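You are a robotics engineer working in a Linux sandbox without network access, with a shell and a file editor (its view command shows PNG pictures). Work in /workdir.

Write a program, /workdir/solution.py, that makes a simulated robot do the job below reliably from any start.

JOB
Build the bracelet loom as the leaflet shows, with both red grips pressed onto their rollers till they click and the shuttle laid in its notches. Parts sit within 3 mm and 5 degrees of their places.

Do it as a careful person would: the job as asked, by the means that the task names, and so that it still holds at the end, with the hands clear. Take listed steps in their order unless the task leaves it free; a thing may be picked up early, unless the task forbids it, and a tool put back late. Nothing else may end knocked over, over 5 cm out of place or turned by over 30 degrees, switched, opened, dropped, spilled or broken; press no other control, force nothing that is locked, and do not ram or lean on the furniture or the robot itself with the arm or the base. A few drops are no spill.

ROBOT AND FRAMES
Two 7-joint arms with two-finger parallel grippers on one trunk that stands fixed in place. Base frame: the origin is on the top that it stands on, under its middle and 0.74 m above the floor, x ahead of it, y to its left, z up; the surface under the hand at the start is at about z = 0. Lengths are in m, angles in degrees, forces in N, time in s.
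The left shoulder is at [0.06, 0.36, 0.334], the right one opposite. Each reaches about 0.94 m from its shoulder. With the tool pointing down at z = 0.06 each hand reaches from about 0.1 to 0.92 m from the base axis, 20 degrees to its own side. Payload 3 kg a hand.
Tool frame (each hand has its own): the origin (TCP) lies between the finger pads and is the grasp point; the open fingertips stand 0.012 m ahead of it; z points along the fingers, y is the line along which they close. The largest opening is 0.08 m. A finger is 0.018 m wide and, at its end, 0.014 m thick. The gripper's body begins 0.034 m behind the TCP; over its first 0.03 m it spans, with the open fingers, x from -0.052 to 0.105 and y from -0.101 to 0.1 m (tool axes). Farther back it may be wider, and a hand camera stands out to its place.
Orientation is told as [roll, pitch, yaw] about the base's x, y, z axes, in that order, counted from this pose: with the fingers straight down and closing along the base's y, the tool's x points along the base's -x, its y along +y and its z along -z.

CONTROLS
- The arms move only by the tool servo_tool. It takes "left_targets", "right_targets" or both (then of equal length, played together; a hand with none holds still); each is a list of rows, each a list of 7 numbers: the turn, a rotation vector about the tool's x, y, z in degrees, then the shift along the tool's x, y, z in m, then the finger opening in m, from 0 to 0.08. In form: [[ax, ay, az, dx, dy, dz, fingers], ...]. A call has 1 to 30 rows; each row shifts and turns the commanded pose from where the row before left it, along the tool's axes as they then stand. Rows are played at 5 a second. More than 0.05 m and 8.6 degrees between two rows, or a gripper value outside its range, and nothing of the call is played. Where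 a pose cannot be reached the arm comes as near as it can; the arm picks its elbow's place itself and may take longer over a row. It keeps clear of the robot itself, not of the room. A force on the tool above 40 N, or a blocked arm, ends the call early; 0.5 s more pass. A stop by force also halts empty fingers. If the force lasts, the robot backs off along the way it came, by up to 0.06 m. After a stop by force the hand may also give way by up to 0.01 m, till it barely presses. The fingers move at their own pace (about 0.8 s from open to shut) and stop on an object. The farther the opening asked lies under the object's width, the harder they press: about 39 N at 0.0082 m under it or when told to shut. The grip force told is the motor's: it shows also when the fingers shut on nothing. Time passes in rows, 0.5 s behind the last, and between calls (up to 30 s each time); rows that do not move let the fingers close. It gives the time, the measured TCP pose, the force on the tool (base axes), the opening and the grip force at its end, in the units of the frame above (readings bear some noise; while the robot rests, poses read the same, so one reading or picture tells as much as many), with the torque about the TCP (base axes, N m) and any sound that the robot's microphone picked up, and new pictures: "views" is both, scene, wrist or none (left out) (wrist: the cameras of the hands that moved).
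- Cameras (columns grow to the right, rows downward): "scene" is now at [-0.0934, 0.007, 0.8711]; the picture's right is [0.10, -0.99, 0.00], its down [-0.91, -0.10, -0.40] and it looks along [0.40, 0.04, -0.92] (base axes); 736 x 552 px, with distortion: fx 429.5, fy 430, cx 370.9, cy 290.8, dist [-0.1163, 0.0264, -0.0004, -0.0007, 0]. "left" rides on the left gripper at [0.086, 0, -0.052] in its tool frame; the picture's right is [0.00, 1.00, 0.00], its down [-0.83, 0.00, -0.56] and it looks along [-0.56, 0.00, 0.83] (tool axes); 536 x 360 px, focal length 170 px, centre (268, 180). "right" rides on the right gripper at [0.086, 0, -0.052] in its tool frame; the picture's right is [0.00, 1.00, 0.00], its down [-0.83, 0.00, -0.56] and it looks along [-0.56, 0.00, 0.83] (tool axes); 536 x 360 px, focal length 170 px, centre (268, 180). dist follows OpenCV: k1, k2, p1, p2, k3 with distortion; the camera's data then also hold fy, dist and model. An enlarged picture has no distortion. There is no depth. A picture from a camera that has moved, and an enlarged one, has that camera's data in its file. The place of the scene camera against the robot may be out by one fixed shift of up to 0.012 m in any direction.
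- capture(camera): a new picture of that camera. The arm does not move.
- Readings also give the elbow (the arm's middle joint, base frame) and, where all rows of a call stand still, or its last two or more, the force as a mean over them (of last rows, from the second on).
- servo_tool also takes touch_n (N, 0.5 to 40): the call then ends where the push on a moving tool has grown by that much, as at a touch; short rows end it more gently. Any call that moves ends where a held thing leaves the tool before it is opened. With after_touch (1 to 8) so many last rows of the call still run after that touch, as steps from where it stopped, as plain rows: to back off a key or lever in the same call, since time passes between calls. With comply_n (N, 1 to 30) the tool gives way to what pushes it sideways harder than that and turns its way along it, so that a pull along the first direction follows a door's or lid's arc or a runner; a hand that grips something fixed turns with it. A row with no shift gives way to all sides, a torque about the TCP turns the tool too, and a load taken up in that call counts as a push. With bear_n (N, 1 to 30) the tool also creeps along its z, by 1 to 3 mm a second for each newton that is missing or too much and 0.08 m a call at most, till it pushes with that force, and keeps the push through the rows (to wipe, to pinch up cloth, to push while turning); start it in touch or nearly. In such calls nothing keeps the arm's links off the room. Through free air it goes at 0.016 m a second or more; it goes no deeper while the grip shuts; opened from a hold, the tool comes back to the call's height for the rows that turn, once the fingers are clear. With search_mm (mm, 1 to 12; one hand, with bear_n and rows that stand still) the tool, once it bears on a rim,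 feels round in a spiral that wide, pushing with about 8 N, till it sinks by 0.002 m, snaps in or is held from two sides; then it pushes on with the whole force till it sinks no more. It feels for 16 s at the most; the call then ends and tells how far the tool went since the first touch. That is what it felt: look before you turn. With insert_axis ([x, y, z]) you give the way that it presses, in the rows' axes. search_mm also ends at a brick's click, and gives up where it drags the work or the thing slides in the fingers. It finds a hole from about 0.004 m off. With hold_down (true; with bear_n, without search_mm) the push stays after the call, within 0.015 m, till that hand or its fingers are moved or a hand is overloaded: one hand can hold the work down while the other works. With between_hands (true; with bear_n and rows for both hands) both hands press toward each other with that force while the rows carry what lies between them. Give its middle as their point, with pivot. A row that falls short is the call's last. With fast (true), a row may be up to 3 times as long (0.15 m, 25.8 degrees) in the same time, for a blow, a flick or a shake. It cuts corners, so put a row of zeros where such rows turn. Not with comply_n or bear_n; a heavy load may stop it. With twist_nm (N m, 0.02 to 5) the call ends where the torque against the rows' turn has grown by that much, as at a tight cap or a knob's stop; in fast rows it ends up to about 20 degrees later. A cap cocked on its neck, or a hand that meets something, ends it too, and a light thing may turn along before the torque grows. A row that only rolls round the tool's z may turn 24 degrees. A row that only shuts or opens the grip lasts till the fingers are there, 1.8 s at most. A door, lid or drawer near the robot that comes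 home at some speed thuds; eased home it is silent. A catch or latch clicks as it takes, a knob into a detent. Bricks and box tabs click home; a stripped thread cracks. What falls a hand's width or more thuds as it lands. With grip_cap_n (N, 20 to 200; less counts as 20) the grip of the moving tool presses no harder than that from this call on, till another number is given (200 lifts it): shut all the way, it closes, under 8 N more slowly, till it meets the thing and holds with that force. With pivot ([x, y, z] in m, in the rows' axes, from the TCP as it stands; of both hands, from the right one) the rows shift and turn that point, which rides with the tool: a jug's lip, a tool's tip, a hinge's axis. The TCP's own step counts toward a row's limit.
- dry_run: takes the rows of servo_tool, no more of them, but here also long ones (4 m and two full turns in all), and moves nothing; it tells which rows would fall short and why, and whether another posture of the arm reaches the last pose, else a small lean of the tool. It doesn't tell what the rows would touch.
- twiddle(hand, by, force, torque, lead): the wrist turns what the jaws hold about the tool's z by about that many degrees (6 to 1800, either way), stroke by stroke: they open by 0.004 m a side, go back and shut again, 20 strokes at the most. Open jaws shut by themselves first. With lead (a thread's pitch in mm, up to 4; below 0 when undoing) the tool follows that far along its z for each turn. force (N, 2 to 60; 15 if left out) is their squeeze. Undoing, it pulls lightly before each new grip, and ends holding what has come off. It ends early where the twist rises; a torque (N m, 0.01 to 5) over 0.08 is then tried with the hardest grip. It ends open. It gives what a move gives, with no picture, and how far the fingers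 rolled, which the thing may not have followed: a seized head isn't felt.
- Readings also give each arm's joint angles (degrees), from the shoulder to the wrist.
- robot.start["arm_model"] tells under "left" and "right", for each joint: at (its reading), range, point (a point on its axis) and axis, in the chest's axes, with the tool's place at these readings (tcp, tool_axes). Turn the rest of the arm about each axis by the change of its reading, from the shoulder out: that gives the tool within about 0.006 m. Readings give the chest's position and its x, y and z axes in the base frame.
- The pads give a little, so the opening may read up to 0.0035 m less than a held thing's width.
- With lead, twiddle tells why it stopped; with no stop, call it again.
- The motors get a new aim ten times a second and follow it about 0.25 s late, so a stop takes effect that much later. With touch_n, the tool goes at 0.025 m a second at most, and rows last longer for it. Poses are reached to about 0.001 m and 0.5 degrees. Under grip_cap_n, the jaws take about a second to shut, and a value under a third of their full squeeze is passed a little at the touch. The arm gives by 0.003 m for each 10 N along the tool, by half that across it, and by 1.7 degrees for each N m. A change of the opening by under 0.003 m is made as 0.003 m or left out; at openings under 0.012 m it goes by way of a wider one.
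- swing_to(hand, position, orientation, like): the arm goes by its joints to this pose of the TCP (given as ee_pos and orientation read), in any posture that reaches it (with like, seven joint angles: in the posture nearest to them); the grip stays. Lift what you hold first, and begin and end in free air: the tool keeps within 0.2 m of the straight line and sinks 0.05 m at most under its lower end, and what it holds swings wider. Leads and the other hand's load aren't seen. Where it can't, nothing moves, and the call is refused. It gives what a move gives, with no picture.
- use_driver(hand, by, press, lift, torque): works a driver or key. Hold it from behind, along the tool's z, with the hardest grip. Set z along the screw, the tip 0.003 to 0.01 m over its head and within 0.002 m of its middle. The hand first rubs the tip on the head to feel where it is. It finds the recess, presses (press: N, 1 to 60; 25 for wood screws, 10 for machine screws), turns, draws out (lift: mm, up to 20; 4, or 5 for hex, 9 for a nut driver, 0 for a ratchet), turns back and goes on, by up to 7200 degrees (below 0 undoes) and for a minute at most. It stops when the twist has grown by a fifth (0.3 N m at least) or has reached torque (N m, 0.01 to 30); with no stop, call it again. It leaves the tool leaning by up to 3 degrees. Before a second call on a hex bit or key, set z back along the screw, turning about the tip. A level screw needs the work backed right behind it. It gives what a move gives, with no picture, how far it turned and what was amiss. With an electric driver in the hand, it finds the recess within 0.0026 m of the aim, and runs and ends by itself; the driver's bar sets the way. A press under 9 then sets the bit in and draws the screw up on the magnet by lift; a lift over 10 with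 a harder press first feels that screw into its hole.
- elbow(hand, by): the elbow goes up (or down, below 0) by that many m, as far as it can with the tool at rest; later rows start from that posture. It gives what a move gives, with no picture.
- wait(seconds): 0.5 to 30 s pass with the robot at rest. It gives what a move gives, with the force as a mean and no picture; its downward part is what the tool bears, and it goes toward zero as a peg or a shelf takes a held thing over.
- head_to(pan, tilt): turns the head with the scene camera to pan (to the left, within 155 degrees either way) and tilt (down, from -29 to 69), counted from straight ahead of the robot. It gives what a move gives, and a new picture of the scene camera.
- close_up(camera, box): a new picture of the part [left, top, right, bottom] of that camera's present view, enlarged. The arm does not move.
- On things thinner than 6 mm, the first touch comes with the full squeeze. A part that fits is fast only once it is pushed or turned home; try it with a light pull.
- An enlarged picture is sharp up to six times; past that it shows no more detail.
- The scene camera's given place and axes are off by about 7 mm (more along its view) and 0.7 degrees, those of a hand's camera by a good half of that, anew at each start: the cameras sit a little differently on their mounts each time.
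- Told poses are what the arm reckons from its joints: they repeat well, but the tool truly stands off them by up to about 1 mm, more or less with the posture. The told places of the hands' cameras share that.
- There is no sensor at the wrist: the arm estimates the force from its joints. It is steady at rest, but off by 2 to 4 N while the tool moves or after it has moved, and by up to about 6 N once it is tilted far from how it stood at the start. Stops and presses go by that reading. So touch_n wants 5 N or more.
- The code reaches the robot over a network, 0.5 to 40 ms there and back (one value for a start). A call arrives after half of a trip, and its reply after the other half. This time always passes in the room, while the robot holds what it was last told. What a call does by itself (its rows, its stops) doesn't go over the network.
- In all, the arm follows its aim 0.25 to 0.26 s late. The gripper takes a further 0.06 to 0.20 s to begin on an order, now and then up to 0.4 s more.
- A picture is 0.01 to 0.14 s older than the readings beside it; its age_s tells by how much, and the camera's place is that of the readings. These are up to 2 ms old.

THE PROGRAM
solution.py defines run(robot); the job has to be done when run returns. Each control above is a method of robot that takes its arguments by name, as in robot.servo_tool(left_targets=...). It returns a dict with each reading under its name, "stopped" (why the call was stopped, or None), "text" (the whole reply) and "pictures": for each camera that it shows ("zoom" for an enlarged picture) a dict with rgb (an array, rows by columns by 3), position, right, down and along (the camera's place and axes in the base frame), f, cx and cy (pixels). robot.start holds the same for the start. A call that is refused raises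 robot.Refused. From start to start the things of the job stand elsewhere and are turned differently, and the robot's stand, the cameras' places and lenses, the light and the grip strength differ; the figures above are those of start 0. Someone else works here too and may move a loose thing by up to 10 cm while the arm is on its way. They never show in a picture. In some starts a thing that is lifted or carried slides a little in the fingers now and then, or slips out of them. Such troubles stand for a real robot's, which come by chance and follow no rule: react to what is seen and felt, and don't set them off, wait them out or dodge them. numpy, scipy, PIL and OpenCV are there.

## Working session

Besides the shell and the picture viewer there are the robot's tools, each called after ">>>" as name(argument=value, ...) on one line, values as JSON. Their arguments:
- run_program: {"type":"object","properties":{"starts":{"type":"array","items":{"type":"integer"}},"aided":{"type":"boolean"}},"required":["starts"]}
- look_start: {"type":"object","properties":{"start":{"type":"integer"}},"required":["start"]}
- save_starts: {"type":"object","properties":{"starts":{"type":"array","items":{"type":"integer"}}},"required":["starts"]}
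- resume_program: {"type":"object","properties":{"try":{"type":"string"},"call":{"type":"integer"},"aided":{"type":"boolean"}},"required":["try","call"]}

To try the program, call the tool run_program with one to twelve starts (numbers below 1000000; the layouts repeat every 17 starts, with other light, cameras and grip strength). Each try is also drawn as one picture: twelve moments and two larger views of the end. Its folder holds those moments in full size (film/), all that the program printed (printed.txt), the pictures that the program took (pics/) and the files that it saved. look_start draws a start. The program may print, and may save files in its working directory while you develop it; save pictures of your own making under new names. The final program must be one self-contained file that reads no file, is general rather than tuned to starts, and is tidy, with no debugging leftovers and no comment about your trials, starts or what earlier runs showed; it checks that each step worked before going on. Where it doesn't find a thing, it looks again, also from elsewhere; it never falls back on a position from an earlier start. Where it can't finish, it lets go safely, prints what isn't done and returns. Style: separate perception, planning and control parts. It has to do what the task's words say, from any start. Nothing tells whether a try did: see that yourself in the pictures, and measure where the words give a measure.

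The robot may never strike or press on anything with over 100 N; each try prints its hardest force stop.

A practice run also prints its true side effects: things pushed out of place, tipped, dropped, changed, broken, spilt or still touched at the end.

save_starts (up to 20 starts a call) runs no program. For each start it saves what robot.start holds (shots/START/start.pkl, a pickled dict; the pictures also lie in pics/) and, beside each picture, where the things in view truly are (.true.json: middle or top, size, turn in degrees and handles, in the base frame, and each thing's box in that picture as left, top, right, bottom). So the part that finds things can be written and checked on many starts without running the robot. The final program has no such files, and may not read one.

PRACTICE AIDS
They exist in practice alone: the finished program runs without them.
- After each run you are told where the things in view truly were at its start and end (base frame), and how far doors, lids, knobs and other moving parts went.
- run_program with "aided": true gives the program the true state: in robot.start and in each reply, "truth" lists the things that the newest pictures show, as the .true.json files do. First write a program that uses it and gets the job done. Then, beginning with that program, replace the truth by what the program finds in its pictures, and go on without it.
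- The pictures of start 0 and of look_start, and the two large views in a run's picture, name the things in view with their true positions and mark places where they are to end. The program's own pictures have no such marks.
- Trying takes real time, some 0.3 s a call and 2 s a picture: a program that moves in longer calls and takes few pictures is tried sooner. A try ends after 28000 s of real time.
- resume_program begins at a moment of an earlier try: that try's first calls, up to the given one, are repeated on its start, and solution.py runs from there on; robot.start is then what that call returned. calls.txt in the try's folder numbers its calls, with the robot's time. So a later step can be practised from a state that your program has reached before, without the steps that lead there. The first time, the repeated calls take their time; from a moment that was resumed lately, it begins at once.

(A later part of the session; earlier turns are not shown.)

```bash
cd /workdir; sed -n 1,400p dev/p4_control.py
```

```text
# ======================================================================================
# Control
# ======================================================================================

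STRIDE = 0.03
TOUCH = 7
FIRMEST = 30
HOME = 1.8 * MM
CONVINCING, LIKELY = 0.45, 0.33
SEARCH_PLACES = ((0.3, -0.5), (0.15, -0.15), (0.42, -0.2), (0.15, 0.15), (0.42, 0.2), (0.3, 0.5))


class Rig:
    """The robot's controls in terms of poses, with its latest readings."""

    def __init__(self, robot):
        self.robot, self.reading = robot, robot.start
        self.aims = {hand: self.tool(hand) for hand in HANDS}
        self.clicks = 0
        self.finger_aims = {hand: min(WIDEST, self.opening(hand)) for hand in HANDS}

    def tool(self, hand):
        rotation = Rotation.from_euler("xyz", self.reading[f"{hand}_orientation"], degrees=True)
        return make_pose(rotation.as_matrix(), self.reading[f"{hand}_ee_pos"]) @ FINGERS_DOWN

    def joints(self, hand):
        return np.array(self.reading[f"{hand}_joint angles"])

    def opening(self, hand):
        return self.reading[f"{hand}_finger_gap"]

    def force(self, hand):
        return np.array(self.reading[f"{hand}_force"])

    def downward(self, hand):
        """Straight down, in a tool's axes."""
        return (-self.aims[hand][2, :3]).tolist()

    def state(self):
        return RobotState(*({hand: read(hand) for hand in HANDS}
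                            for read in (self.joints, self.tool, self.opening)))

    def _call(self, control, **arguments):
        try:
            reply = getattr(self.robot, control)(**arguments)
        except self.robot.Refused as refusal:
            raise Setback(f"{control} was refused: {refusal}") from refusal
        if "left_ee_pos" in reply:
            self.reading = reply
        self.clicks += any(word in str(reply.get("heard")) for word in ("snap", "click"))
        return reply

    def picture(self, camera, window=None):
        if window is None:
            return self._call("capture", camera=camera)["pictures"][camera]
        return self._call("close_up", camera=camera, box=window)["pictures"]["zoom"]

    def rest(self):
        self._call("wait", seconds=0.5)

    def _rows(self, hand, poses):
        twists = [to_twist(inverse(a) @ b) for a, b in itertools.pairwise([self.aims[hand], *poses])]
        return [[*np.degrees(twist[3:]).tolist(), *twist[:3].tolist(), float(self.finger_aims[hand])]
                for twist in twists]

    def _steps(self, hand, poses, stride):
        steps = []
        for start, end in itertools.pairwise([self.aims[hand], *poses]):
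            distance, angle = separation(start, end)
            count = 1 + int(max(distance / stride, angle / 7))
            steps += [between(start, end, (k + 1) / count) for k in range(count)]
        return steps

    def play(self, hand, *poses, stride=STRIDE, **options):
        """Moves a tool in straight lines through poses; returns why it stopped early, if it did."""
        steps = self._steps(hand, poses, stride)
        for first in range(0, len(steps), 30):
            rows = {f"{hand}_targets": self._rows(hand, steps[first:first + 30])}
            stopped = self._call("servo_tool", **rows, **options)["stopped"]
            strayed = separation(self.tool(hand), steps[first:first + 30][-1])[0] > 0.012
            if stopped or strayed or "bear_n" in options:
                self.aims[hand] = self.tool(hand)
            else:
                self.aims[hand] = steps[first:first + 30][-1]
            if stopped or strayed and "bear_n" not in options:
                return stopped or "out of reach"
        return None

    def nudge(self, offsets, count=1):
        """Shifts both tools at once in a number of rows and lets them come to rest."""
        rows = {}
        for hand, offset in offsets.items():
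            steps = [moved(self.aims[hand], offset * min(1, k / count)) for k in range(1, count + 3)]
            rows[f"{hand}_targets"], self.aims[hand] = self._rows(hand, steps), steps[-1]
        stopped = self._call("servo_tool", **rows)["stopped"]
        if stopped:
            self.aims = self.state().tools
        return stopped

    def glide(self, hand, *poses, **options):
        """Moves through free air."""
        stopped = self.play(hand, *poses, **options)
        if stopped:
            raise Snag(f"the {hand} hand was stopped: {stopped}")

    def settle(self, hand, pose):
        """Brings a tool to rest at a pose in free air, as exactly as the joints allow."""
        self.glide(hand, pose, pose, pose)
        for _ in range(2):
            distance, angle = separation(self.tool(hand), pose)
            if distance < 1.0 * MM and angle < 0.6:
                break
            self.aims[hand] = between(self.aims[hand], self.tool(hand), 0.6)
            self.glide(hand, pose, pose)

    def fingers(self, hand, opening):
        """Opens or shuts the fingers and waits until they stand still."""
        if opening == self.finger_aims[hand]:
            return
        self.finger_aims[hand] = opening
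        for _ in range(3):
            before = self.opening(hand)
            self.play(hand, self.aims[hand], self.aims[hand])
            if min(abs(self.opening(hand) - width) for width in (before, opening)) < 0.5 * MM:
                return

    def swing(self, hand, joints):
        """Turns the joints evenly to a posture; where that is refused, leads the tool the same way."""
        tool = tool_at(hand, joints)
        angles = Rotation.from_matrix((tool @ FINGERS_DOWN)[:3, :3]).as_euler("xyz", degrees=True)
        try:
            reply = self._call("swing_to", hand=hand, position=tool[:3, 3].tolist(),
                               orientation=angles.tolist(), like=joints.tolist())
        except Setback:
            count = int(np.abs(joints - self.joints(hand)).max() / 6) + 3
            way = np.linspace(self.joints(hand), joints, count)[1:]
            self.glide(hand, *(tool_at(hand, step) for step in way))
            return
        self.aims[hand] = self.tool(hand) if reply["stopped"] else tool
        if reply["stopped"]:
            raise Snag(f"the {hand} arm was stopped: {reply['stopped']}")


class Arms:
    """Moves the arms about without touching anything."""

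    def __init__(self, rig, world):
        self.rig, self.world = rig, world

    def things(self, hand, *without):
        tools = self.rig.state().tools
        return [(body.shape, body.pose(tools))
                for body in self.world.bodies(self.world.held(hand), *without)]

    def room(self, hand, *without, other_joints=None):
        """The room of an arm, with the other arm where it is now unless its joints are given."""
        other = OTHER[hand]
        other_joints = self.rig.joints(other) if other_joints is None else other_joints
        return Room(hand, self.things(hand, *without), other_joints, self.rig.opening(other))

    def rooms(self, *without):
        """The room of each arm while the other one is parked."""
        return rooms_among(self.world.solids(*without), self.world.snags)

    def _way(self, hand, joints, other_joints, effort):
        rig, part = self.rig, self.world.held(hand)
        if np.abs(rig.joints(hand) - joints).max() < (8 if joints is PARKED else 0.5):
            return []
        load = [(part.shape, self.world.in_hand(hand))] if part else []
        room = self.room(hand, other_joints=other_joints)
        return room.path(rig.joints(hand), joints, rig.opening(hand), load, effort)

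    def _swings(self, goals):
        """Swings that bring the arms to their goals one after the other, in either order; or None."""
        for effort, order in itertools.product((1, 2, 3), itertools.permutations(goals)):
            joints, swings = dict(self.rig.state().joints), []
            for hand in order:
                way = self._way(hand, goals[hand], joints[OTHER[hand]], effort)
                if way is None:
                    break
                joints[hand] = goals[hand]
                swings += [(hand, stop) for stop in way]
            else:
                return swings
        return None

    def travel(self, goals):
        """Brings one arm or both to their postures."""
        swings = self._swings(goals)
        if swings is None and any(joints is not PARKED for joints in goals.values()):
            self.park()
            swings = self._swings(goals)
        if swings is None:
            raise Snag("the arms have no clear way")
        for hand, joints in swings:
            self.rig.swing(hand, joints)

    def send(self, hand, joints):
        """Brings one arm to a posture, with the other one out of its way."""
        self.travel({OTHER[hand]: PARKED, hand: joints})

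    def park(self):
        self.travel({hand: PARKED for hand in HANDS})

    def rise(self, hand, height, **options):
        tool = self.rig.aims[hand]
        if tool[2, 3] < height:
            self.rig.play(hand, moved(tool, UP * (height - tool[2, 3])), **options)


class Lookout:
    """Takes pictures and keeps the world up to date with them."""

    def __init__(self, rig, arms, world):
        self.rig, self.arms, self.world = rig, arms, world
        self.pictures = dict(rig.reading["pictures"])
        self.casts = {camera: table_chroma(shot["rgb"]) for camera, shot in self.pictures.items()}
        self.mounts = {camera: Correction() for camera in self.pictures}

    def view(self, camera, points=None):
        """A new picture, enlarged round some points if they are given."""
        window, state, mount = None, self.rig.state(), self.mounts[camera]
        if points is not None:
            pose = told_pose(self.pictures[camera], camera, state) @ mount.local
            window = window_round(self.pictures[camera], apply(inverse(pose), points))
        return View(self.rig.picture(camera, window), camera, mount, self.casts[camera], state)

    def views_of(self, points, asides, hands=HANDS):
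        """Pictures of some points from each hand's camera, from one side for each aside."""
        views = []
        for hand in hands:
            for joints in plan_looks(self.arms.rooms()[hand], points.mean(axis=0), asides):
                if not self.world.held(hand):
                    self.arms.send(hand, joints)
                    self.rig.rest()
                    views.append(self.view(hand, points))
        return views

    def find_leaflet(self, view):
        search = ColourSearch(view, LEAFLET, [])
        hits = [search.best_turn(view.project(np.array([x, y, 0.13])), 35, IDENTITY, (-98, -90, -82))
                for x in (0.5, 0.6) for y in np.linspace(-0.3, 0.3, 5)]
        boards = [Body(LEAFLET.shape, pose) for _, pose in hits]
        for board in boards:
            fit([view], [board], {board: (20, 20, 6, 0.5, 0.5, 5)}, reaches=COARSE + FINE[:1])
        return max(boards, key=lambda board: agreement([view], [board]))

    def calibrate(self):
        """Finds the base, and from its edges how each camera sits on its mount."""
        world, scene = self.world, self.view("scene")
        for mount in self.mounts.values():
            mount.local = IDENTITY
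        hits = ColourSearch(scene, BASE, []).candidates()
        if not hits:
            raise Setback("the base is not in view")
        world.furniture = [self.find_leaflet(scene), Body(UNSURVEYED, IDENTITY)]
        base = Body(BASE.shape, hits[0][1])
        around = padded(BASE.shape, base.local, 0.035)
        views = self.views_of(around, (-0.12, 0.12, 0))
        self.arms.park()
        spreads = {base: (20, 20, 0.01, 0.01, 0.01, 5), **{self.mounts[h]: HAND_MOUNT for h in HANDS}}
        fit(views, [base], spreads, reaches=(30 * MM, *COARSE, *FINE[:2]))
        fit(views, [base], {**spreads, **{view.play: ARM_PLAY for view in views}})
        scene = self.view("scene", around)
        _, seen = ColourSearch(scene, BASE, []).slide(base.local, int(0.045 * scene.scale(around[0])))
        scene.mount.local = inverse(scene.told) @ moved(scene.pose(), (base.local - seen)[:3, 3])
        fit([scene], [base], {scene.mount: SCENE_MOUNT})
        scores = [agreement([view], [base]) for view in views + [scene]]
        log("cal", np.array(scores), tw(base.local), {c: tw(m.local) for c, m in self.mounts.items()})
        if len(views) < 4 or min(scores) < CONVINCING:
            raise Setback("the cameras do not agree on the base")
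        world.base, world.furniture = base, [self.find_leaflet(self.view("scene"))]

    def anchor_scene_camera(self):
        """Trues the scene camera on the outermost parts, as the hands' cameras have them."""
        world, anchors = self.world, [self.world.base]
        self.take_stock()
        for hand, outermost in zip(HANDS, (max, min)) if world.loose() else ():
            part = outermost(world.loose(), key=lambda part: part.local[1, 3])
            if self.views_of(padded(part.shape, part.local, 0.02), (0,), [hand]):
                self.confirm(part, hand)
                anchors.append(part)
        self.arms.park()
        views = [self.view("scene", padded(body.shape, body.local, 0.02)) for body in anchors]
        spreads = {self.mounts["scene"]: SCENE_MOUNT} | dict.fromkeys(anchors, (0.3,) * 6)
        fit(views, anchors, spreads, world.bodies(), COARSE[1:] + FINE)
        log("anchored", tw(self.mounts["scene"].local), agreement(views, anchors, world.bodies()))

    def find_loom(self):
        """Makes sure of where the loom stands; returns a view of it."""
        world, known = self.world, self.world.base.local

        def trial(pose, reaches):
            view, world.base.local = self.view("scene", padded(BASE.shape, pose, 0.06)), pose
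            return world.fit_loom([view], reaches), world.base.local, view

        trials = [trial(known, FINE)]
        if trials[0][0] < 0.7:
            for _, pose in ColourSearch(self.view("scene"), BASE, world.loose()).candidates(0.2)[:1]:
                trials += [trial(pose @ twin, COARSE + FINE) for twin in BASE.twins]
        score, pose, view = max(trials, key=lambda found: found[0] + 0.1 * (found is trials[0]))
        log("scene loom", [round(float(t[0]), 2) for t in trials], tw(inverse(known) @ pose))
        world.base.local = levelled(pose if score > CONVINCING else known)
        return view

    def inspect(self, part, views=()):
        """Checks that a part sits in its seat, in doubt from more sides; if not, it is loose again."""
        world, seat = self.world, part.seat
        score, pose = world.fit_seated(views, part) if views else (0, None)
        if views: log("INSPECT", seat.name, [v.camera for v in views], round(score, 2), tw(inverse(world.base.local @ seat.pose) @ pose))
        show(views, [part], world)
        if score < CONVINCING or not sits_in(seat, inverse(world.base.local) @ pose):
            views = self.views_of(padded(part.shape, part.pose(), 0.04), (0, 0))
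            self.arms.park()
            score, pose = world.fit_seated(views, part)
            log("EXAMINE", seat.name, round(score, 2), tw(inverse(world.base.local @ seat.pose) @ pose))
            show(views, [part], world)
        world.lay(part, pose)
        if score < CONVINCING:
            world.forget(part)
        if score < CONVINCING or not part.seat:
            raise Setback(f"the {seat.name} is not in its seat")

    def take_stock(self):
        """Finds the parts afresh, as they lie on the table or stand in their rests."""
        self.arms.park()
        world, overview = self.world, self.view("scene")
        world.parts, world.rests = [], []
        for kind in world.missing():
            others = world.bodies(*world.rests)
            for _, pose in ColourSearch(overview, kind, others).candidates()[:3]:
                close = self.view("scene", padded(kind.shape, pose, 0.02))
                score, pose = world.identify(close, kind, apply(pose, kind.shape.middle), 0.012, others)
                log("found", kind.name, round(score, 2), tw(pose))
                if score > CONVINCING:
                    world.add(kind, pose)
                    break

    def hunt(self, overview):
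        """Follows up the patches of a missing part's colour in a view, each from several sides."""
        world = self.world
        for kind in world.missing():
            leads = patches(overview, unexplained(overview, kind.colour, world.bodies()), kind.shape.radius)
            for pixel, _ in itertools.islice(leads, 3):
                place = overview.on_plane(pixel, 0.03)
                around = place + (kind.shape.radius + 0.05) * ROUND
                views = self.views_of(around, (0, 0))
                self.arms.park()
                score, pose = world.locate([*views, self.view("scene", around)], kind, place)
                log("HUNTED", kind.name, len(views), round(score, 2), tw(pose), place, true_miss(self.rig, kind, pose))
                show(views, [Part(kind, pose)], world)
                if score > CONVINCING + 0.15 * (not views):
                    world.add(kind, pose)
                    break

    def search(self):
        """Looks over the table with the hands' cameras for as long as a part is missing."""
        for x, y in SEARCH_PLACES:
            for hand in (HANDS if y > 0 else HANDS[::-1]) if self.world.missing() else ():
                looks = plan_looks(self.arms.rooms()[hand], np.array([x, y, 0]), (0,), 0.3)
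                if looks and not self.world.held(hand):
                    self.arms.send(hand, looks[0])
                    self.rig.rest()
                    self.hunt(self.view(hand))
                    break

    def survey(self):
        """Brings the world up to date with the arms out of the way."""
        world = self.world
        self.arms.park()
        view = self.find_loom()
        for part in world.seated():
            if world.looks_disturbed(view, part):
                self.inspect(part)
        log("scene seats", *[round(float(part.last_agreement), 2) for part in self.world.seated()])
        overview = self.view("scene")
        for part in world.loose():
            if ColourSearch(overview, part.kind, world.bodies(part, *world.rests)).is_gone(part.local):
                log("gone", part.kind.name)
                world.forget(part)
        self.hunt(overview)
        self.search()

    def confirm(self, part, hand):
        """Measures a loose part anew with a hand's camera."""
        world, kind, view = self.world, part.kind, self.view(hand, padded(part.shape, part.local, 0.025))
        score, pose = world.try_lying(view, kind, part.local, world.bodies(part))
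        log("confirm", part.kind.name, round(score, 2), tw(inverse(part.local) @ pose))
        if score < 0.7:
            middle = apply(part.local, part.shape.middle)
            other_score, other_pose = world.identify(view, kind, middle, 0.02, world.bodies(part, *world.rests))
            log("identified", round(other_score, 2), tw(inverse(part.local) @ nearest_twin(kind, other_pose, part.local)))
            if other_score > score + 0.1:
                score, pose = other_score, nearest_twin(kind, other_pose, part.local)
        part.local = pose
        show([view], [part], world)
        if score < CONVINCING:
            world.forget(part)
```

```bash
cd /workdir; sed -n 400,700p dev/p4_control.py
```

```text
            world.forget(part)
            raise Setback(f"the {kind.name} is not where it was")

    def measure_hold(self, hand, views=None):
        """Measures how a part sits in a hand; False if the pictures do not show it there."""
        world, part = self.world, self.world.held(hand)
        views = views or [self.view(hand, padded(part.shape, part.pose(self.rig.state().tools), 0.025))]
        score = world.fit_held(views, hand)
        show(views, [part, world.base, *world.seated()], world)
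        return score > LIKELY

    def measure_loom(self, cameras, points=None):
        """Measures where the loom stands, as the first camera has it; returns the views."""
        world, known, trials = self.world, self.world.base.local, []
        views = [self.view(camera, points) for camera in cameras]
        for reaches, handicap in ((FINE, 0), (COARSE + FINE, 0.1)):
            world.base.local = known
            trials.append((world.fit_loom(views, reaches) - handicap, world.base.local))
            log("loom", round(trials[-1][0], 2), "base", tw(inverse(levelled(known)) @ world.base.local), "play", tw(views[-1].play.local))
            if trials[-1][0] > CONVINCING:
                break
        score, world.base.local = best_of(trials)
        if score < LIKELY:
            world.base.local = known
            raise Snag("the loom is not seen where it was")
        return views


class Hands:
    """What the hands do with the parts."""

    def __init__(self, rig, arms, eyes, world):
        self.rig, self.arms, self.eyes, self.world = rig, arms, eyes, world

    def is_empty(self, hand):
        return self.rig.opening(hand) < 2.5 * MM

    @contextlib.contextmanager
    def _working_at(self, stations):
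        """Notes the hands' stations if the work there meets a snag, unless a part has slipped out."""
        try:
            yield
        except Snag:
            if not any(self.world.held(hand) and self.is_empty(hand) for hand in HANDS):
                self.world.snags += [(hand, station.tool) for hand, station in stations.items()]
            raise

    def _close_on(self, hand, tool, width):
        """Goes the last stretch to a tool pose and shuts the fingers on something of a width."""
        rig = self.rig
        if not rig.play(hand, tool, touch_n=TOUCH):
            rig.settle(hand, tool)
        elif separation(rig.tool(hand), tool)[0] > 1.5 * MM:
            raise Snag(f"the {hand} hand touched something on its way in")
        miss = to_twist(inverse(tool) @ rig.tool(hand)) * (1, 0, 1, 0, 1, 0)
        rig.fingers(hand, 0)
        if abs(rig.opening(hand) + MM - width) > 3.5 * MM:
            raise Snag(f"the {hand} fingers did not close on the part")
        return tool @ from_twist(miss)

    def _release(self, hand, station):
        rig = self.rig
        rig.fingers(hand, station.opening)
        rig.glide(hand, *(station.lane.above(rig.aims[hand], height) for height in (0.014, HOVER)), stride=0.015)

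    def take(self, part, hold):
        rig, hand, grasp, lane = self.rig, hold.hand, hold.grasp, hold.station.lane
        with self._working_at({hand: hold.station}):
            rig.fingers(hand, hold.station.opening)
            self.arms.send(hand, hold.station.hover_joints)
            rig.rest()
            for height in (0.035, 0.033):
                self.eyes.confirm(part, hand)
                distance, angle = separation(part.local @ grasp.pose, hold.station.tool)
                if distance > 7 * MM or angle > 7:
                    raise Setback(f"the {part.kind.name} has been moved")
                rig.settle(hand, lane.above(part.local @ grasp.pose, height))
            tool = self._close_on(hand, part.local @ grasp.pose, grasp.width)
            aim = rig.aims[hand]
            if rig.play(hand, lane.above(aim, 0.02), touch_n=2 * TOUCH):
                rig.play(hand, aim, touch_n=TOUCH)
                raise Snag(f"the {part.kind.name} does not come along")
            self.world.grab(hand, part, inverse(tool) @ part.local, grasp.width)
            rig.glide(hand, lane.above(aim, HOVER), stride=0.012)

    def drag(self, part, plan):
        """Bears on a part with shut fingertips and draws it along; it then has to be found again."""
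        rig, hand, start = self.rig, plan.hand, moved(plan.station.tool, -plan.stroke)
        with self._working_at({hand: plan.station}):
            rig.fingers(hand, 0)
            self.arms.send(hand, plan.station.hover_joints)
            rig.glide(hand, moved(start, 0.02 * UP))
            self.world.forget(part)
            rig.play(hand, moved(start, -0.012 * UP), stride=2 * MM, touch_n=TOUCH)
            rig.play(hand, moved(rig.aims[hand], plan.stroke), stride=4 * MM, bear_n=TOUCH,
                     insert_axis=rig.downward(hand), touch_n=3 * TOUCH)
            rig.glide(hand, moved(rig.aims[hand], HOVER * UP), stride=0.015)

    def put_down(self, hand, station, pose):
        rig = self.rig
        with self._working_at({hand: station}):
            self.arms.send(hand, station.hover_joints)
            rig.rest()
            self.eyes.measure_hold(hand)
            part = self.world.held(hand)
            tool = self._tool_for(hand, pose, station)
            rig.glide(hand, station.lane.above(tool, 0.015))
            rig.settle(hand, moved(tool, 0.008 * UP))
            rig.play(hand, moved(rig.aims[hand], -0.016 * UP), stride=MM, touch_n=TOUCH)
            log("put", tw(inverse(tool) @ rig.tool(hand)))
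            self.world.lay(part, pose)
            self._release(hand, station)

    def let_go(self, hand):
        """Lays whatever a hand holds on a free spot of the table, by touch alone."""
        rig, part = self.rig, self.world.held(hand)
        joints = plan_let_go(self.arms.rooms()[hand], part.shape.radius)
        if joints is None:
            raise Setback(f"there is no room to put the {part.kind.name} down")
        self.arms.send(hand, joints)
        rig.play(hand, moved(rig.aims[hand], -rig.aims[hand][2, 3] * UP), stride=3 * MM, touch_n=TOUCH)
        self.world.forget(part)
        rig.fingers(hand, WIDEST)
        rig.glide(hand, moved(rig.aims[hand], HOVER * UP), stride=0.015)

    def hand_over(self, giver, plan):
        rig, world, taker, part = self.rig, self.world, OTHER[giver], self.world.held(giver)
        planned = world.in_hand(giver)
        rig.fingers(taker, min(WIDEST, plan.grasp.width + HANDOVER_SPARE))
        self.arms.travel(plan.postures)
        rig.rest()
        seen = self.eyes.measure_hold(giver)
        if not seen or separation(planned @ plan.grasp.pose, world.in_hand(giver) @ plan.grasp.pose)[0] > 4 * MM:
            raise Setback(f"the {part.kind.name} has slid in the fingers")
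        pose, leaver = part.pose(rig.state().tools), taker
        try:
            tool = self._close_on(taker, pose @ plan.grasp.pose, plan.grasp.width)
            world.grab(taker, part, inverse(tool) @ pose, plan.grasp.width)
            leaver = giver
        finally:
            rig.fingers(leaver, rig.finger_aims[leaver] or min(WIDEST, rig.opening(leaver) + HANDOVER_SPARE))
            rig.play(leaver, rig.aims[leaver] @ shift(z=-HANDOVER_STROKE), stride=0.012)

    def _tool_for(self, hand, pose, station):
        """The tool pose that puts the held part at a pose, if that is still near the planned one."""
        in_hand, kind = self.world.in_hand(hand), self.world.held(hand).kind
        tool = nearest_twin(kind, pose, station.tool @ in_hand) @ inverse(in_hand)
        distance, angle = separation(tool, station.tool)
        if distance > 7 * MM or angle > 4:
            raise Setback(f"the {kind.name} has slid in the fingers or its place has moved")
        return tool

    def _watcher(self, hand, seat, station):
        """A posture in which the other hand's camera watches the work, else the parked one."""
        loom = self.world.base.local
        rooms = [self.arms.room(OTHER[hand], self.world.held(hand), other_joints=joints)
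                 for joints in (station.joints, station.hover_joints)]
        outside = -seat.depth * seat.way_in(loom)
        points = apply(loom @ seat.pose, seat.kind.shape.probes) + outside
        joints = plan_watch(rooms, points, moved(station.tool, outside))
        return PARKED if joints is None else joints

    def _poise(self, hand, seat, station, cameras):
        """Lines the held part up just outside its seat; returns the tool's pose once it is in."""
        rig, world, part = self.rig, self.world, self.world.held(hand)
        for clearance in (0.012, 0.003, 0.002):
            poses = world.base.local @ seat.pose, part.pose(rig.state().tools)
            points = np.vstack([padded(part.shape, pose, 0.03) for pose in poses])
            if not self.eyes.measure_hold(hand, self.eyes.measure_loom(cameras, points)):
                raise Setback(f"the {part.kind.name} is not seen in the hand")
            tool = self._tool_for(hand, world.base.local @ seat.pose, station)
            outside = moved(tool, -(seat.depth + clearance) * seat.way_in(world.base.local))
            if separation(rig.aims[hand], outside)[0] > 5 * MM:
                rig.glide(hand, outside, touch_n=1.5 * TOUCH)
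            rig.settle(hand, outside)
        return tool

    def _feel_in(self, hand, tool):
        """Lowers the held part until it bears, feeling for the way in; True if it got home."""
        rig = self.rig

        def left():
            return rig.tool(hand)[2, 3] - tool[2, 3]

        for _ in range(3):
            before = left()
            rig.play(hand, moved(rig.aims[hand], -(before + 3.5 * MM) * UP), stride=2 * MM, touch_n=TOUCH)
            log("felt", round(left() * 1000, 2), tw(inverse(tool) @ rig.tool(hand)))
            if left() > HOME and not self.is_empty(hand):
                rig.play(hand, rig.aims[hand], rig.aims[hand], bear_n=10, search_mm=3,
                         insert_axis=rig.downward(hand))
                log("searched", round(left() * 1000, 2), tw(inverse(tool) @ rig.tool(hand)))
            if left() < HOME or left() > before - MM or self.is_empty(hand):
                break
        return left() < HOME

    def _slip_on(self, hand, seat, tool, cameras):
        """Slides a held grip onto its axle; True if it went on rather than shoved the loom."""
        rig, world, loom = self.rig, self.world, self.world.base.local
        direction = seat.way_in(loom)
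        stroke = (tool - rig.tool(hand))[:3, 3] @ direction - 1.5 * MM
        rig.play(hand, moved(rig.aims[hand], stroke * direction), stride=2 * MM, touch_n=TOUCH)
        self.eyes.measure_loom(cameras, padded(GRIP.shape, loom @ seat.pose, 0.05))
        miss = world.held(hand).pose(rig.state().tools) - world.base.local @ seat.pose
        log("slipped", miss[:3, 3] @ loom[:3, :3] * 1000)
        return np.linalg.norm(miss[:3, 3]) < seat.depth / 2

    def insert(self, hand, seat, station):
        rig, world, part = self.rig, self.world, self.world.held(hand)
        watcher, is_in = self._watcher(hand, seat, station), False
        cameras = [hand] if watcher is PARKED else [hand, OTHER[hand]]
        with self._working_at({hand: station}):
            rig.fingers(OTHER[hand], WIDEST)
            self.arms.travel({hand: station.hover_joints, OTHER[hand]: watcher})
            rig.rest()
            tool = self._poise(hand, seat, station, cameras)
            outside = moved(rig.aims[hand], -0.01 * seat.way_in(world.base.local))
            try:
                is_in = self._slip_on(hand, seat, tool, cameras) if seat.kind is GRIP else self._feel_in(hand, tool)
            finally:
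                if not is_in:
                    rig.play(hand, outside, touch_n=2 * TOUCH)
            if not is_in:
                raise Snag(f"the {seat.name} does not go in")
        world.lay(part, world.base.local @ seat.pose)
        self._release(hand, station)
        rig.rest()
        self.eyes.inspect(part, self.eyes.measure_loom(cameras, padded(part.shape, part.pose(), 0.03)))

    def squeeze(self, grip, plan):
        """Presses a grip home with one hand while the other bears against the axle's far end."""
        rig, world, loom, ready = self.rig, self.world, self.world.base.local, {}
        roller = padded(ROLLER.shape, loom @ grip.seat.pose @ inverse(GRIP_ON_ROLLER), 0.05)
        with self._working_at(plan.stations):
            for hand in HANDS:
                rig.fingers(hand, 0)
            self.arms.travel({hand: station.hover_joints for hand, station in plan.stations.items()})
            rig.rest()
            for hand, station in plan.stations.items():
                self.eyes.measure_loom([hand, OTHER[hand]], roller)
                ready[hand] = world.base.local @ inverse(loom) @ station.tool
            for hand in HANDS:
                rig.glide(hand, moved(ready[hand], 0.05 * UP), ready[hand], touch_n=TOUCH)
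                rig.settle(hand, ready[hand])
            grip.clicked = self._press_together(ready, plan.directions)
            rig.nudge({hand: HOVER * UP for hand in HANDS}, 5)
            world.lay(grip, world.base.local @ grip.seat.pose)
            if not grip.clicked:
                raise Snag(f"the {grip.seat.name} did not click")

    def _press_together(self, starts, directions):
        """Closes both hands in evenly, until there is a click, and draws them back; True if it came."""
        rig = self.rig
        clicks, aims, stride = rig.clicks, dict(rig.aims), STAND_OFF - MM
        for _ in range(25):
            gone = {hand: (rig.tool(hand) - starts[hand])[:3, 3] for hand in HANDS}
            closed = np.mean([gone[hand] @ directions[hand] for hand in HANDS])
            stopped = rig.nudge({hand: stride * direction + 0.5 * (closed * direction - gone[hand])
                                 for hand, direction in directions.items()})
            force, stride = -np.mean([rig.force(hand) @ directions[hand] for hand in HANDS]), MM
            log("squeeze", round(closed * 1000, 1), round(force, 1), [(gone[h] @ self.world.base.local[:3, :3] * 1000).round(1).tolist() for h in HANDS])
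            if rig.clicks > clicks or stopped or force > FIRMEST:
                break
        rig.nudge({hand: (aims[hand] - rig.aims[hand])[:3, 3] + closed * direction
                   for hand, direction in directions.items()}, 5)
        rig.nudge({hand: (aims[hand] - rig.aims[hand])[:3, 3] for hand in HANDS}, 3)
        return rig.clicks > clicks

    def slide_loom(self, side, route, end):
        """Takes the loom by a side and slides it over the table to a pose."""
        rig, world, hold = self.rig, self.world, route.first
        hand, held_at = hold.hand, side.local @ hold.grasp.pose
        with self._working_at({hand: hold.station}):
            rig.fingers(hand, hold.station.opening)
            self.arms.send(hand, hold.station.hover_joints)
            rig.rest()
            self.eyes.measure_loom([hand])
            rig.glide(hand, moved(world.base.local @ held_at, 0.04 * UP))
            self._close_on(hand, world.base.local @ held_at, hold.grasp.width)
            start, before = levelled(world.base.local), rig.tool(hand)
            steps = [moved(between(start, end, share) @ inverse(start) @ rig.aims[hand], MM * UP)
                     for share in np.linspace(0, 1, 25)]
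            stopped = rig.play(hand, *steps, touch_n=3 * TOUCH)
            rig.play(hand, moved(rig.aims[hand], -4 * MM * UP), stride=MM, touch_n=TOUCH)
            world.base.local = levelled(rig.tool(hand) @ inverse(before) @ start)
            self._release(hand, route.place)
            if stopped:
                raise Snag("the loom does not slide")
```

```bash
cd /workdir; cat dev/p2b_world.py; cat dev/zdebug.py dev/zdrop.py
```

```text
class Part(Body):
    """A part of the kit: loose on the table, held in a hand, or seated in the loom."""

    def __init__(self, kind, local, parent=None):
        super().__init__(kind.shape, local, parent)
        self.kind, self.seat, self.clicked = kind, None, False
        self.last_agreement = 0.8
        self.play = ON_AXLE if kind in (ROLLER, GRIP) else IN_SEAT

    def awaits_click(self):
        return self.kind is GRIP and not self.clicked

    def rests(self):
        """The rest that the part is in: a plate can only stand on its edge if one holds it."""
        stands = self.kind.rest and np.allclose(self.local[2], self.kind.lies[0][2], atol=0.01)
        return [Body(self.kind.rest, self.local, self.parent)] if stands else []


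def levelled(pose):
    return shift(*pose[:2, 3]) @ turn("z", heading(pose[:3, 0]))


def half_turned(shape, pose):
    """The pose turned end for end about the upright through the shape's middle."""
    middle = shift(*apply(pose, shape.middle))
    return middle @ turn("z", 180) @ inverse(middle) @ pose


def nearest_twin(kind, pose, other):
    """Of the poses in which a part looks as it does at pose, the one that is nearest to other."""
    return min((pose @ twin for twin in kind.twins), key=lambda twin: separation(twin, other)[1])


def mismatch(kind, pose, other):
    return separation(nearest_twin(kind, pose, other), other)


def displacement(shape, a, b):
    """How far any corner of a shape moves from one pose to another."""
    return np.linalg.norm(apply(a - b, shape.corners), axis=1).max()


def nearest_lie(kind, pose):
    """Of the poses in which a part lies right on the table, the one that is nearest to a pose."""
    lies = [lie @ twin for lie in kind.lies for twin in kind.twins]
    flats = [levelled(pose @ inverse(lie)) @ lie for lie in lies]
    return min(flats, key=lambda flat: displacement(kind.shape, flat, pose))


def distinct(kind, poses, count):
    """The first few poses that differ clearly from all before them."""
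    chosen = []
    for pose in poses:
        if len(chosen) < count and all(mismatch(kind, pose, other)[1] > 25 for other in chosen):
            chosen.append(pose)
    return chosen


def sits_in(seat, pose):
    """True if a part at a pose in the loom's frame is in a seat; a grip need only be on its axle."""
    miss = to_twist(inverse(seat.pose) @ nearest_twin(seat.kind, pose, seat.pose))
    angle = np.degrees(np.linalg.norm(miss[4 if seat.kind in (ROLLER, GRIP) else 3:]))
    if seat.kind is GRIP:
        return abs(miss[0]) < seat.depth and np.linalg.norm(miss[1:3]) < 5 * MM and angle < 25
    return np.linalg.norm(miss[:3]) < 2.7 * MM and angle < 4.5


class World:
    """What is known about the things on the table, and where a hand has got stuck."""

    def __init__(self):
        self.base = None
        self.parts, self.rests, self.furniture, self.snags = [], [], [], []
        self.holds = {hand: Correction(hand) for hand in HANDS}
        self.widths = {}

    def bodies(self, *without):
        everything = [self.base, *self.parts, *self.rests, *self.furniture]
        return [body for body in everything if body and body not in without]

    def solids(self, *without):
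        """Shapes and poses of the bodies that are not in a hand."""
        return [(body.shape, body.pose()) for body in self.bodies(*map(self.held, HANDS), *without)]

    def loose(self, kind=None):
        return [part for part in self.parts if part.parent is None and kind in (None, part.kind)]

    def uppermost(self, parts):
        """Those of some loose parts that no other one leans on; one that lies askew leans on what it touches."""
        askew = [part for part in parts if not np.allclose(part.local, nearest_lie(part.kind, part.local), atol=MM)]
        return [part for part in parts if part in askew
                or gap([(part.shape, part.local)], [(other.shape, other.local) for other in askew]) > 4 * MM]

    def fallen_on_loom(self):
        loom = [(body.shape, body.pose()) for body in (self.base, *self.seated())]
        return [part for part in self.loose() if gap([(part.shape, part.local)], loom) < 2 * MM]

    def seated(self, kind=None):
        return [part for part in self.parts if part.seat and kind in (None, part.kind)]

    def held(self, hand):
        return next((part for part in self.parts if part.parent is self.holds[hand]), None)

    def missing(self):
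        return [kind for kind, count in KIT
                for _ in range(count - sum(part.kind is kind for part in self.parts))]

    def open_seats(self):
        return [seat for seat in SEATS if all(part.seat is not seat for part in self.parts)]

    def due_seats(self):
        seats = self.open_seats()
        return [seat for seat in seats if seat.kind is seats[0].kind]

    def in_hand(self, hand):
        """The pose of the held part in the tool's frame."""
        return self.holds[hand].local @ self.held(hand).local

    def grasp(self, hand):
        return Pinch(inverse(self.in_hand(hand)), self.widths[hand], 0)

    def add(self, kind, pose):
        part = Part(kind, pose)
        self.parts.append(part)
        self.rests += part.rests()
        self.lay(part, pose)

    def forget(self, part):
        self.parts.remove(part)

    def grab(self, hand, part, in_hand, width):
        self.holds[hand].local, self.widths[hand] = IDENTITY, width
        part.parent, part.local, part.seat = self.holds[hand], in_hand, None

    def lay(self, part, pose):
        """Notes where a part has come to rest, which may be one of the open seats."""
        part.parent, part.local, part.seat = None, pose, None
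        local = inverse(self.base.local) @ pose
        for seat in self.open_seats():
            if seat.kind is part.kind and sits_in(seat, local):
                short = min(0, (inverse(seat.pose) @ local)[0, 3]) if part.awaits_click() else 0
                part.parent, part.local, part.seat = self.base, seat.pose @ shift(x=short), seat
        part.clicked &= part.seat is not None

    def fit_loom(self, views, reaches=FINE, without=None):
        """Fits the loom as the first view has it, and the other views to that; returns the agreement."""
        bodies = [self.base, *(part for part in self.seated() if part is not without)]
        self.base.local = levelled(self.base.local)
        spreads = {self.base: ON_TABLE} | {view.play: CAMERA_PLAY for view in views[1:]}
        fit(views, bodies, spreads, self.bodies(), reaches)
        return agreement(views, bodies, self.bodies())

    def _track(self, views, part, frame, steady, astray):
        """Fits a part as if it had stayed put and, unless that does well, as if it had moved.

        Returns the agreement, and whether a move explains the pictures clearly better.
        """
        start, trials = frame.expected(), []
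        for spread, reaches in ((steady, FINE), (astray, FINE), (astray, COARSE + FINE)):
            frame.local = start
            fit(views, [part], {frame: spread}, self.bodies(), reaches)
            trials.append((agreement(views, [part], self.bodies()), spread is astray, frame.local))
            if trials[-1][0] > 0.85:
                break
        log("track", part.kind.name, *[(round(float(t[0]), 2), tw(inverse(start) @ t[2])) for t in trials])
        score, has_moved, frame.local = max(trials, key=lambda trial: trial[0] - trial[1] * (0.36 - 0.3 * trial[0]))
        return score, has_moved

    def fit_held(self, views, hand):
        """Fits how a part sits in a hand, where it may have slid; returns the agreement."""
        part = self.held(hand)
        score, has_slid = self._track(views, part, self.holds[hand], FIRM_IN_HAND, SLID_IN_HAND)
        if has_slid:
            log("SLID")
            self.grab(hand, part, self.in_hand(hand), self.widths[hand])
        return score

    def fit_seated(self, views, part):
        """The agreement and the fitted pose of a part that should be in its seat."""
        self.fit_loom(views, without=part)
        seated = part.local
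        score, _ = self._track(views, part, part, part.play, FREE)
        pose, part.local = part.pose(), seated
        return score, pose

    def looks_disturbed(self, view, part):
        """True if the scene camera bears a seated part out much less than it did last time."""
        seated, before = part.local, part.last_agreement
        fit([view], [part], {part: part.play}, self.bodies(), FINE[1:])
        part.last_agreement = agreement([view], [part], self.bodies())
        part.local = seated
        return part.last_agreement < before - 0.2

    def try_lying(self, view, kind, pose, others):
        """How well a part that lies about at a pose fits a view, and its fitted pose."""
        footing, eye = Frame(shift(*pose[:2, 3])), view.pose()[:3, 3]
        part = Part(kind, inverse(footing.local) @ pose, footing)
        others = others + part.rests()
        depth_error = 6 * np.linalg.norm(pose[:3, 3] - eye) ** 2
        fit([view], [part], {footing: (10, 10, 0.3 + depth_error, 0.05, 0.05, 5)}, others)
        sight = part.pose()[:3, 3] - eye
        place = levelled(moved(footing.local, -sight * footing.local[2, 3] / sight[2]))
        return agreement([view], [part], others), place @ part.local

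    def identify(self, view, kind, place, slack, others):
        """Score and pose of the best fit of a part that lies on the table near a place."""
        search, scale = ColourSearch(view, kind, others), view.scale(place)
        hits = [search.best_turn(view.project(place), int(slack * scale) + 2, lie) for lie in kind.lies]
        poses = [pose for score, pose in hits if score > max(hit[0] for hit in hits) - 0.2]
        poses += [search.slide(half_turned(kind.shape, pose), int(0.02 * scale))[1] for pose in poses
                  if mismatch(kind, pose, half_turned(kind.shape, pose))[1] > 1]
        return best_of(self.try_lying(view, kind, pose, others) for pose in poses)

    def locate(self, views, kind, place):
        """Score and pose of the best fit of a part that lies anyhow near a place."""
        search, middle = StraySearch(views, kind.shape, place, self.bodies()), shift(*kind.shape.middle)

        def trial(pose, spread=FREE):
            footing = Frame(shift(*(pose @ middle)[:3, 3]))
            part = Part(kind, inverse(footing.local) @ pose, footing)
            fit(views[:4], [part], {footing: spread}, self.bodies(), COARSE[2:] + FINE)
            return agreement(views[:4], [part], self.bodies()) * search.scores(part.pose()[None])[0], part.pose()

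        score, best = best_of(map(trial, distinct(kind, search.candidates(), 6)))
        for angles in ((180,), (-14, 14), (180,), (-7, 7)):
            variants = [best @ middle @ turn(axis, angle) @ inverse(middle) for axis in "xyz" for angle in angles]
            log("locate", kind.name, round(score, 2))
            score, best = best_of([(score, best), *map(trial, variants)])
        flat_score, flat = trial(nearest_lie(kind, best), ON_TABLE)
        log("locate", kind.name, f"flat {flat_score:.2f} {displacement(kind.shape, flat, best):.4f}")
        if flat_score > score - 0.2 * ramp(displacement(kind.shape, flat, best), 12 * MM, 4 * MM):
            best = nearest_lie(kind, flat)
        return score, best


# ---- dev only ----
import pickle as _pk, time as _time, traceback as _tb
from PIL import Image as _Image
np.set_printoptions(suppress=True,linewidth=250,precision=3)
_LOG=open('log.txt','w'); _T0=_time.time(); _N=[0,0]; _B=[]
def log(*a): print(*a,file=_LOG,flush=True)
def tw(T): t=to_twist(T); return np.r_[t[:3]*1000,np.degrees(t[3:])].round(2)
_call0=Rig._call
def _call(self,control,**k):
    _N[0]+=1
    try: r=_call0(self,control,**k)
    except Setback as e: log(f'  #{_N[0]}',control,'REFUSED',e); raise
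    h=k.get('hand') or ('left' if 'left_targets' in k else 'right' if 'right_targets' in k else None)
    o={a:b for a,b in k.items() if not a.endswith('targets') and a not in('hand','position','orientation','like')}
    extra={a:b for a,b in r.items() if not a.startswith(('stopped','left_','right_','chest','head ','left joints','right joints')) and a not in('stopped','text','time_s','pictures','truth','taken')}
    if h and 'left_ee_pos' in r:
        log(f'  #{_N[0]} t{r["time_s"]}',control,h,len(k.get(h+'_targets',[])),o or '',r[h+'_ee_pos'],r[h+'_orientation'],'F',r[h+'_force'],'M',r[h+'_ft_torque'],'g',r[h+'_finger_gap'],'dq%.0f'%np.abs(self.joints(h)-k['like']).max() if 'like' in k else '','STOP '+r['stopped'].replace('; the commanded pose now lies on the row\'s line, as far along as the tool got','').replace('the force on the tool changed by as much as was asked','touch') if r['stopped'] else '',extra or '')
    elif extra and control!='close_up': log(f'  #{_N[0]}',control,extra)
    if r.get('truth'): self.truth=r['truth']
    return r
Rig._call=_call
_view0=View.__init__
def _view(self,picture,camera,mount,cast,state):
    _view0(self,picture,camera,mount,cast,state); _N[1]+=1; self.id=_N[1]; self.camera=camera
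    p=dict(picture); p['rgb']=cv2.imencode('.jpg',p['rgb'],[cv2.IMWRITE_JPEG_QUALITY,97,cv2.IMWRITE_JPEG_SAMPLING_FACTOR,cv2.IMWRITE_JPEG_SAMPLING_FACTOR_444])[1]
    with open('views.pkl','ab') as f: _pk.dump((self.id,p,camera,mount.local,cast,vars(state)),f)
    b=_B[0]
    with open('worlds.pkl','ab') as f: _pk.dump((self.id,snapshot(b) if b.world.base else None,getattr(b.rig,'truth',None)),f)
    log(f'  #{_N[0]} view',self.id,camera)
View.__init__=_view
def overlay(view,bodies,others=(),s=1.5,reach=0.001):
    im=cv2.resize(view.image.clip(0,255).astype('u1'),None,fx=s,fy=s,interpolation=cv2.INTER_CUBIC)
    for e in visible_edges([view],bodies,others):
        e.scan(reach); o,sc=e.match(np.zeros(len(e.points)))
        for p,c,r in zip(e.pixels,sc,e.rim):
            cv2.circle(im,tuple((((p+.5)*s-.5)*4).round().astype(int).tolist()),2,((0,255,0) if r else (0,255,255)) if c>(.25 if r else .12) else (255,0,0) if r else (255,128,0),-1,cv2.LINE_AA,2)
    return im
def show(views,bodies,world):
    for v in views: _Image.fromarray(overlay(v,bodies,world.bodies())).save(f'o{v.id:03d}.jpg',quality=90)
def snapshot(b):
    w=b.world; name=lambda p: None if p.parent is None else 'base' if p.parent is w.base else p.parent.parent
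    d=dict(base=w.base.local,site=b.site and vars(b.site),snags=w.snags,widths=w.widths,parts=[(p.kind.name,p.local,name(p),p.seat and p.seat.name,p.clicked) for p in w.parts],rests=[(r.shape is SIDE.rest,r.local) for r in w.rests],leaf=w.furniture[0].local,
      holds={h:f.local for h,f in w.holds.items()},mounts={c:m.local for c,m in b.eyes.mounts.items()},casts=b.eyes.casts,aims=b.rig.aims,fa=b.rig.finger_aims,
      pics={c:dict(p,rgb=np.broadcast_to(np.uint8(0),p['rgb'].shape[:2]+(0,))) for c,p in b.eyes.pictures.items()},n=_N[0])
    return d
def checkpoint(b):
    _pk.dump(snapshot(b),open(f'ck{_N[0]}.pkl','wb')); log('CHECKPOINT',_N[0],'cpu',round(_time.process_time()))
def restore(b,d):
    w=b.world; K={k.name:k for k,_ in KIT}; w.base=Body(BASE.shape,d['base']); w.furniture=[Body(LEAFLET.shape,d['leaf'])]
    w.parts=[Part(K[k],T,None if p is None else w.base if p=='base' else w.holds[p]) for k,T,p,*_ in d['parts']]
    for p,r in zip(w.parts,d['parts']): p.seat=next((s for s in SEATS if s.name==r[3]),None); p.clicked=r[4]
    b.site=d['site'] and Site(**d['site']); w.snags=d.get('snags',[]); w.widths=d['widths']
    w.rests=[Body(SIDE.rest if s else COMB.rest,T) for s,T in d['rests']]
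    for h in HANDS: w.holds[h].local=d['holds'][h]
    b.eyes.mounts={c:Correction() for c in d['mounts']}
    for c in d['mounts']: b.eyes.mounts[c].local=d['mounts'][c]
    b.eyes.casts=d['casts']; b.eyes.pictures=d['pics']; b.rig.aims=d['aims']; b.rig.finger_aims=d['fa']; _N[0]=d['n']
#END
def true_miss(rig,kind,pose):
    m=apply(pose,kind.shape.middle); c=[(np.array(t['centre'])-m,t) for t in getattr(rig,'truth',None) or [] if t['name'].split()[-1]==kind.name]
    if not c: return 'no truth'
    d,t=min(c,key=lambda x:np.linalg.norm(x[0])); return f"TRUEMISS {(d*1000).round(1)} z{t['centre'][2]} tilt{t['tilt']}"
_look0=Lookout.__init__
def _look(self,rig,arms,world):
    if 'CK' in globals(): self.rig,self.arms,self.world=rig,arms,world
    else: _look0(self,rig,arms,world)
Lookout.__init__=_look
_init0=Builder.__init__
def _init(self,robot):
    _B[:]=[self]; _init0(self,robot)
    if 'CK' in globals():
        restore(self,CK); r=self.arms.rise; self.arms.rise=lambda h,z: z<.3 and r(h,z)
Builder.__init__=_init
_print=print
def print(*a,**k):
    if 'file' in k: _print(*a,**k)
    elif not a[0].startswith('Setback'): _print(' '.join(a)[:60])


# ---- dev only: lets go of parts on purpose, to practise the recovery ----
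_RNG=[]; _DROPPED={}; _DUE=[None]
_P={'side':.5,'roller':.4,'grip':.25,'comb':.5,'heddle':.6,'shuttle':.6}
def _drop(hands,hand):
    rig=hands.rig; log('TESTDROP',hands.world.held(hand).kind.name,rig.tool(hand)[:3,3])
    rig.fingers(hand,min(.08,rig.opening(hand)+.006)); rig.fingers(hand,0); raise Snag('test drop')
_take0=Hands.take
def _take(self,part,hold):
    _take0(self,part,hold)
    if not _RNG: _RNG.append(np.random.default_rng(int(abs(self.world.base.local[0,3])*1e9)))
    r=_RNG[0]; _DUE[0]=None
    if _DROPPED.get(part.kind.name,0)<1 and r.random()<_P[part.kind.name]:
        _DROPPED[part.kind.name]=1; u=r.random(); h=hold.hand
        if u<.45:
            self.rig.play(h,moved(self.rig.aims[h],r.normal(0,.005,3)*LEVEL)@turn('x',r.normal(0,4))@turn('y',r.normal(0,4))); _drop(self,h)
        _DUE[0]=(h,1.0 if u>.8 else r.uniform(.2,1))
Hands.take=_take
_swing0=Rig.swing
def _swing(self,hand,joints):
    if _DUE[0] and _DUE[0][0]==hand and _B[0].world.held(hand):
        s=_DUE[0][1]; _DUE[0]=None; _swing0(self,hand,self.joints(hand)*(1-s)+s*joints); _drop(_B[0].hands,hand)
    _swing0(self,hand,joints)
Rig.swing=_swing
PATIENCE=8
```

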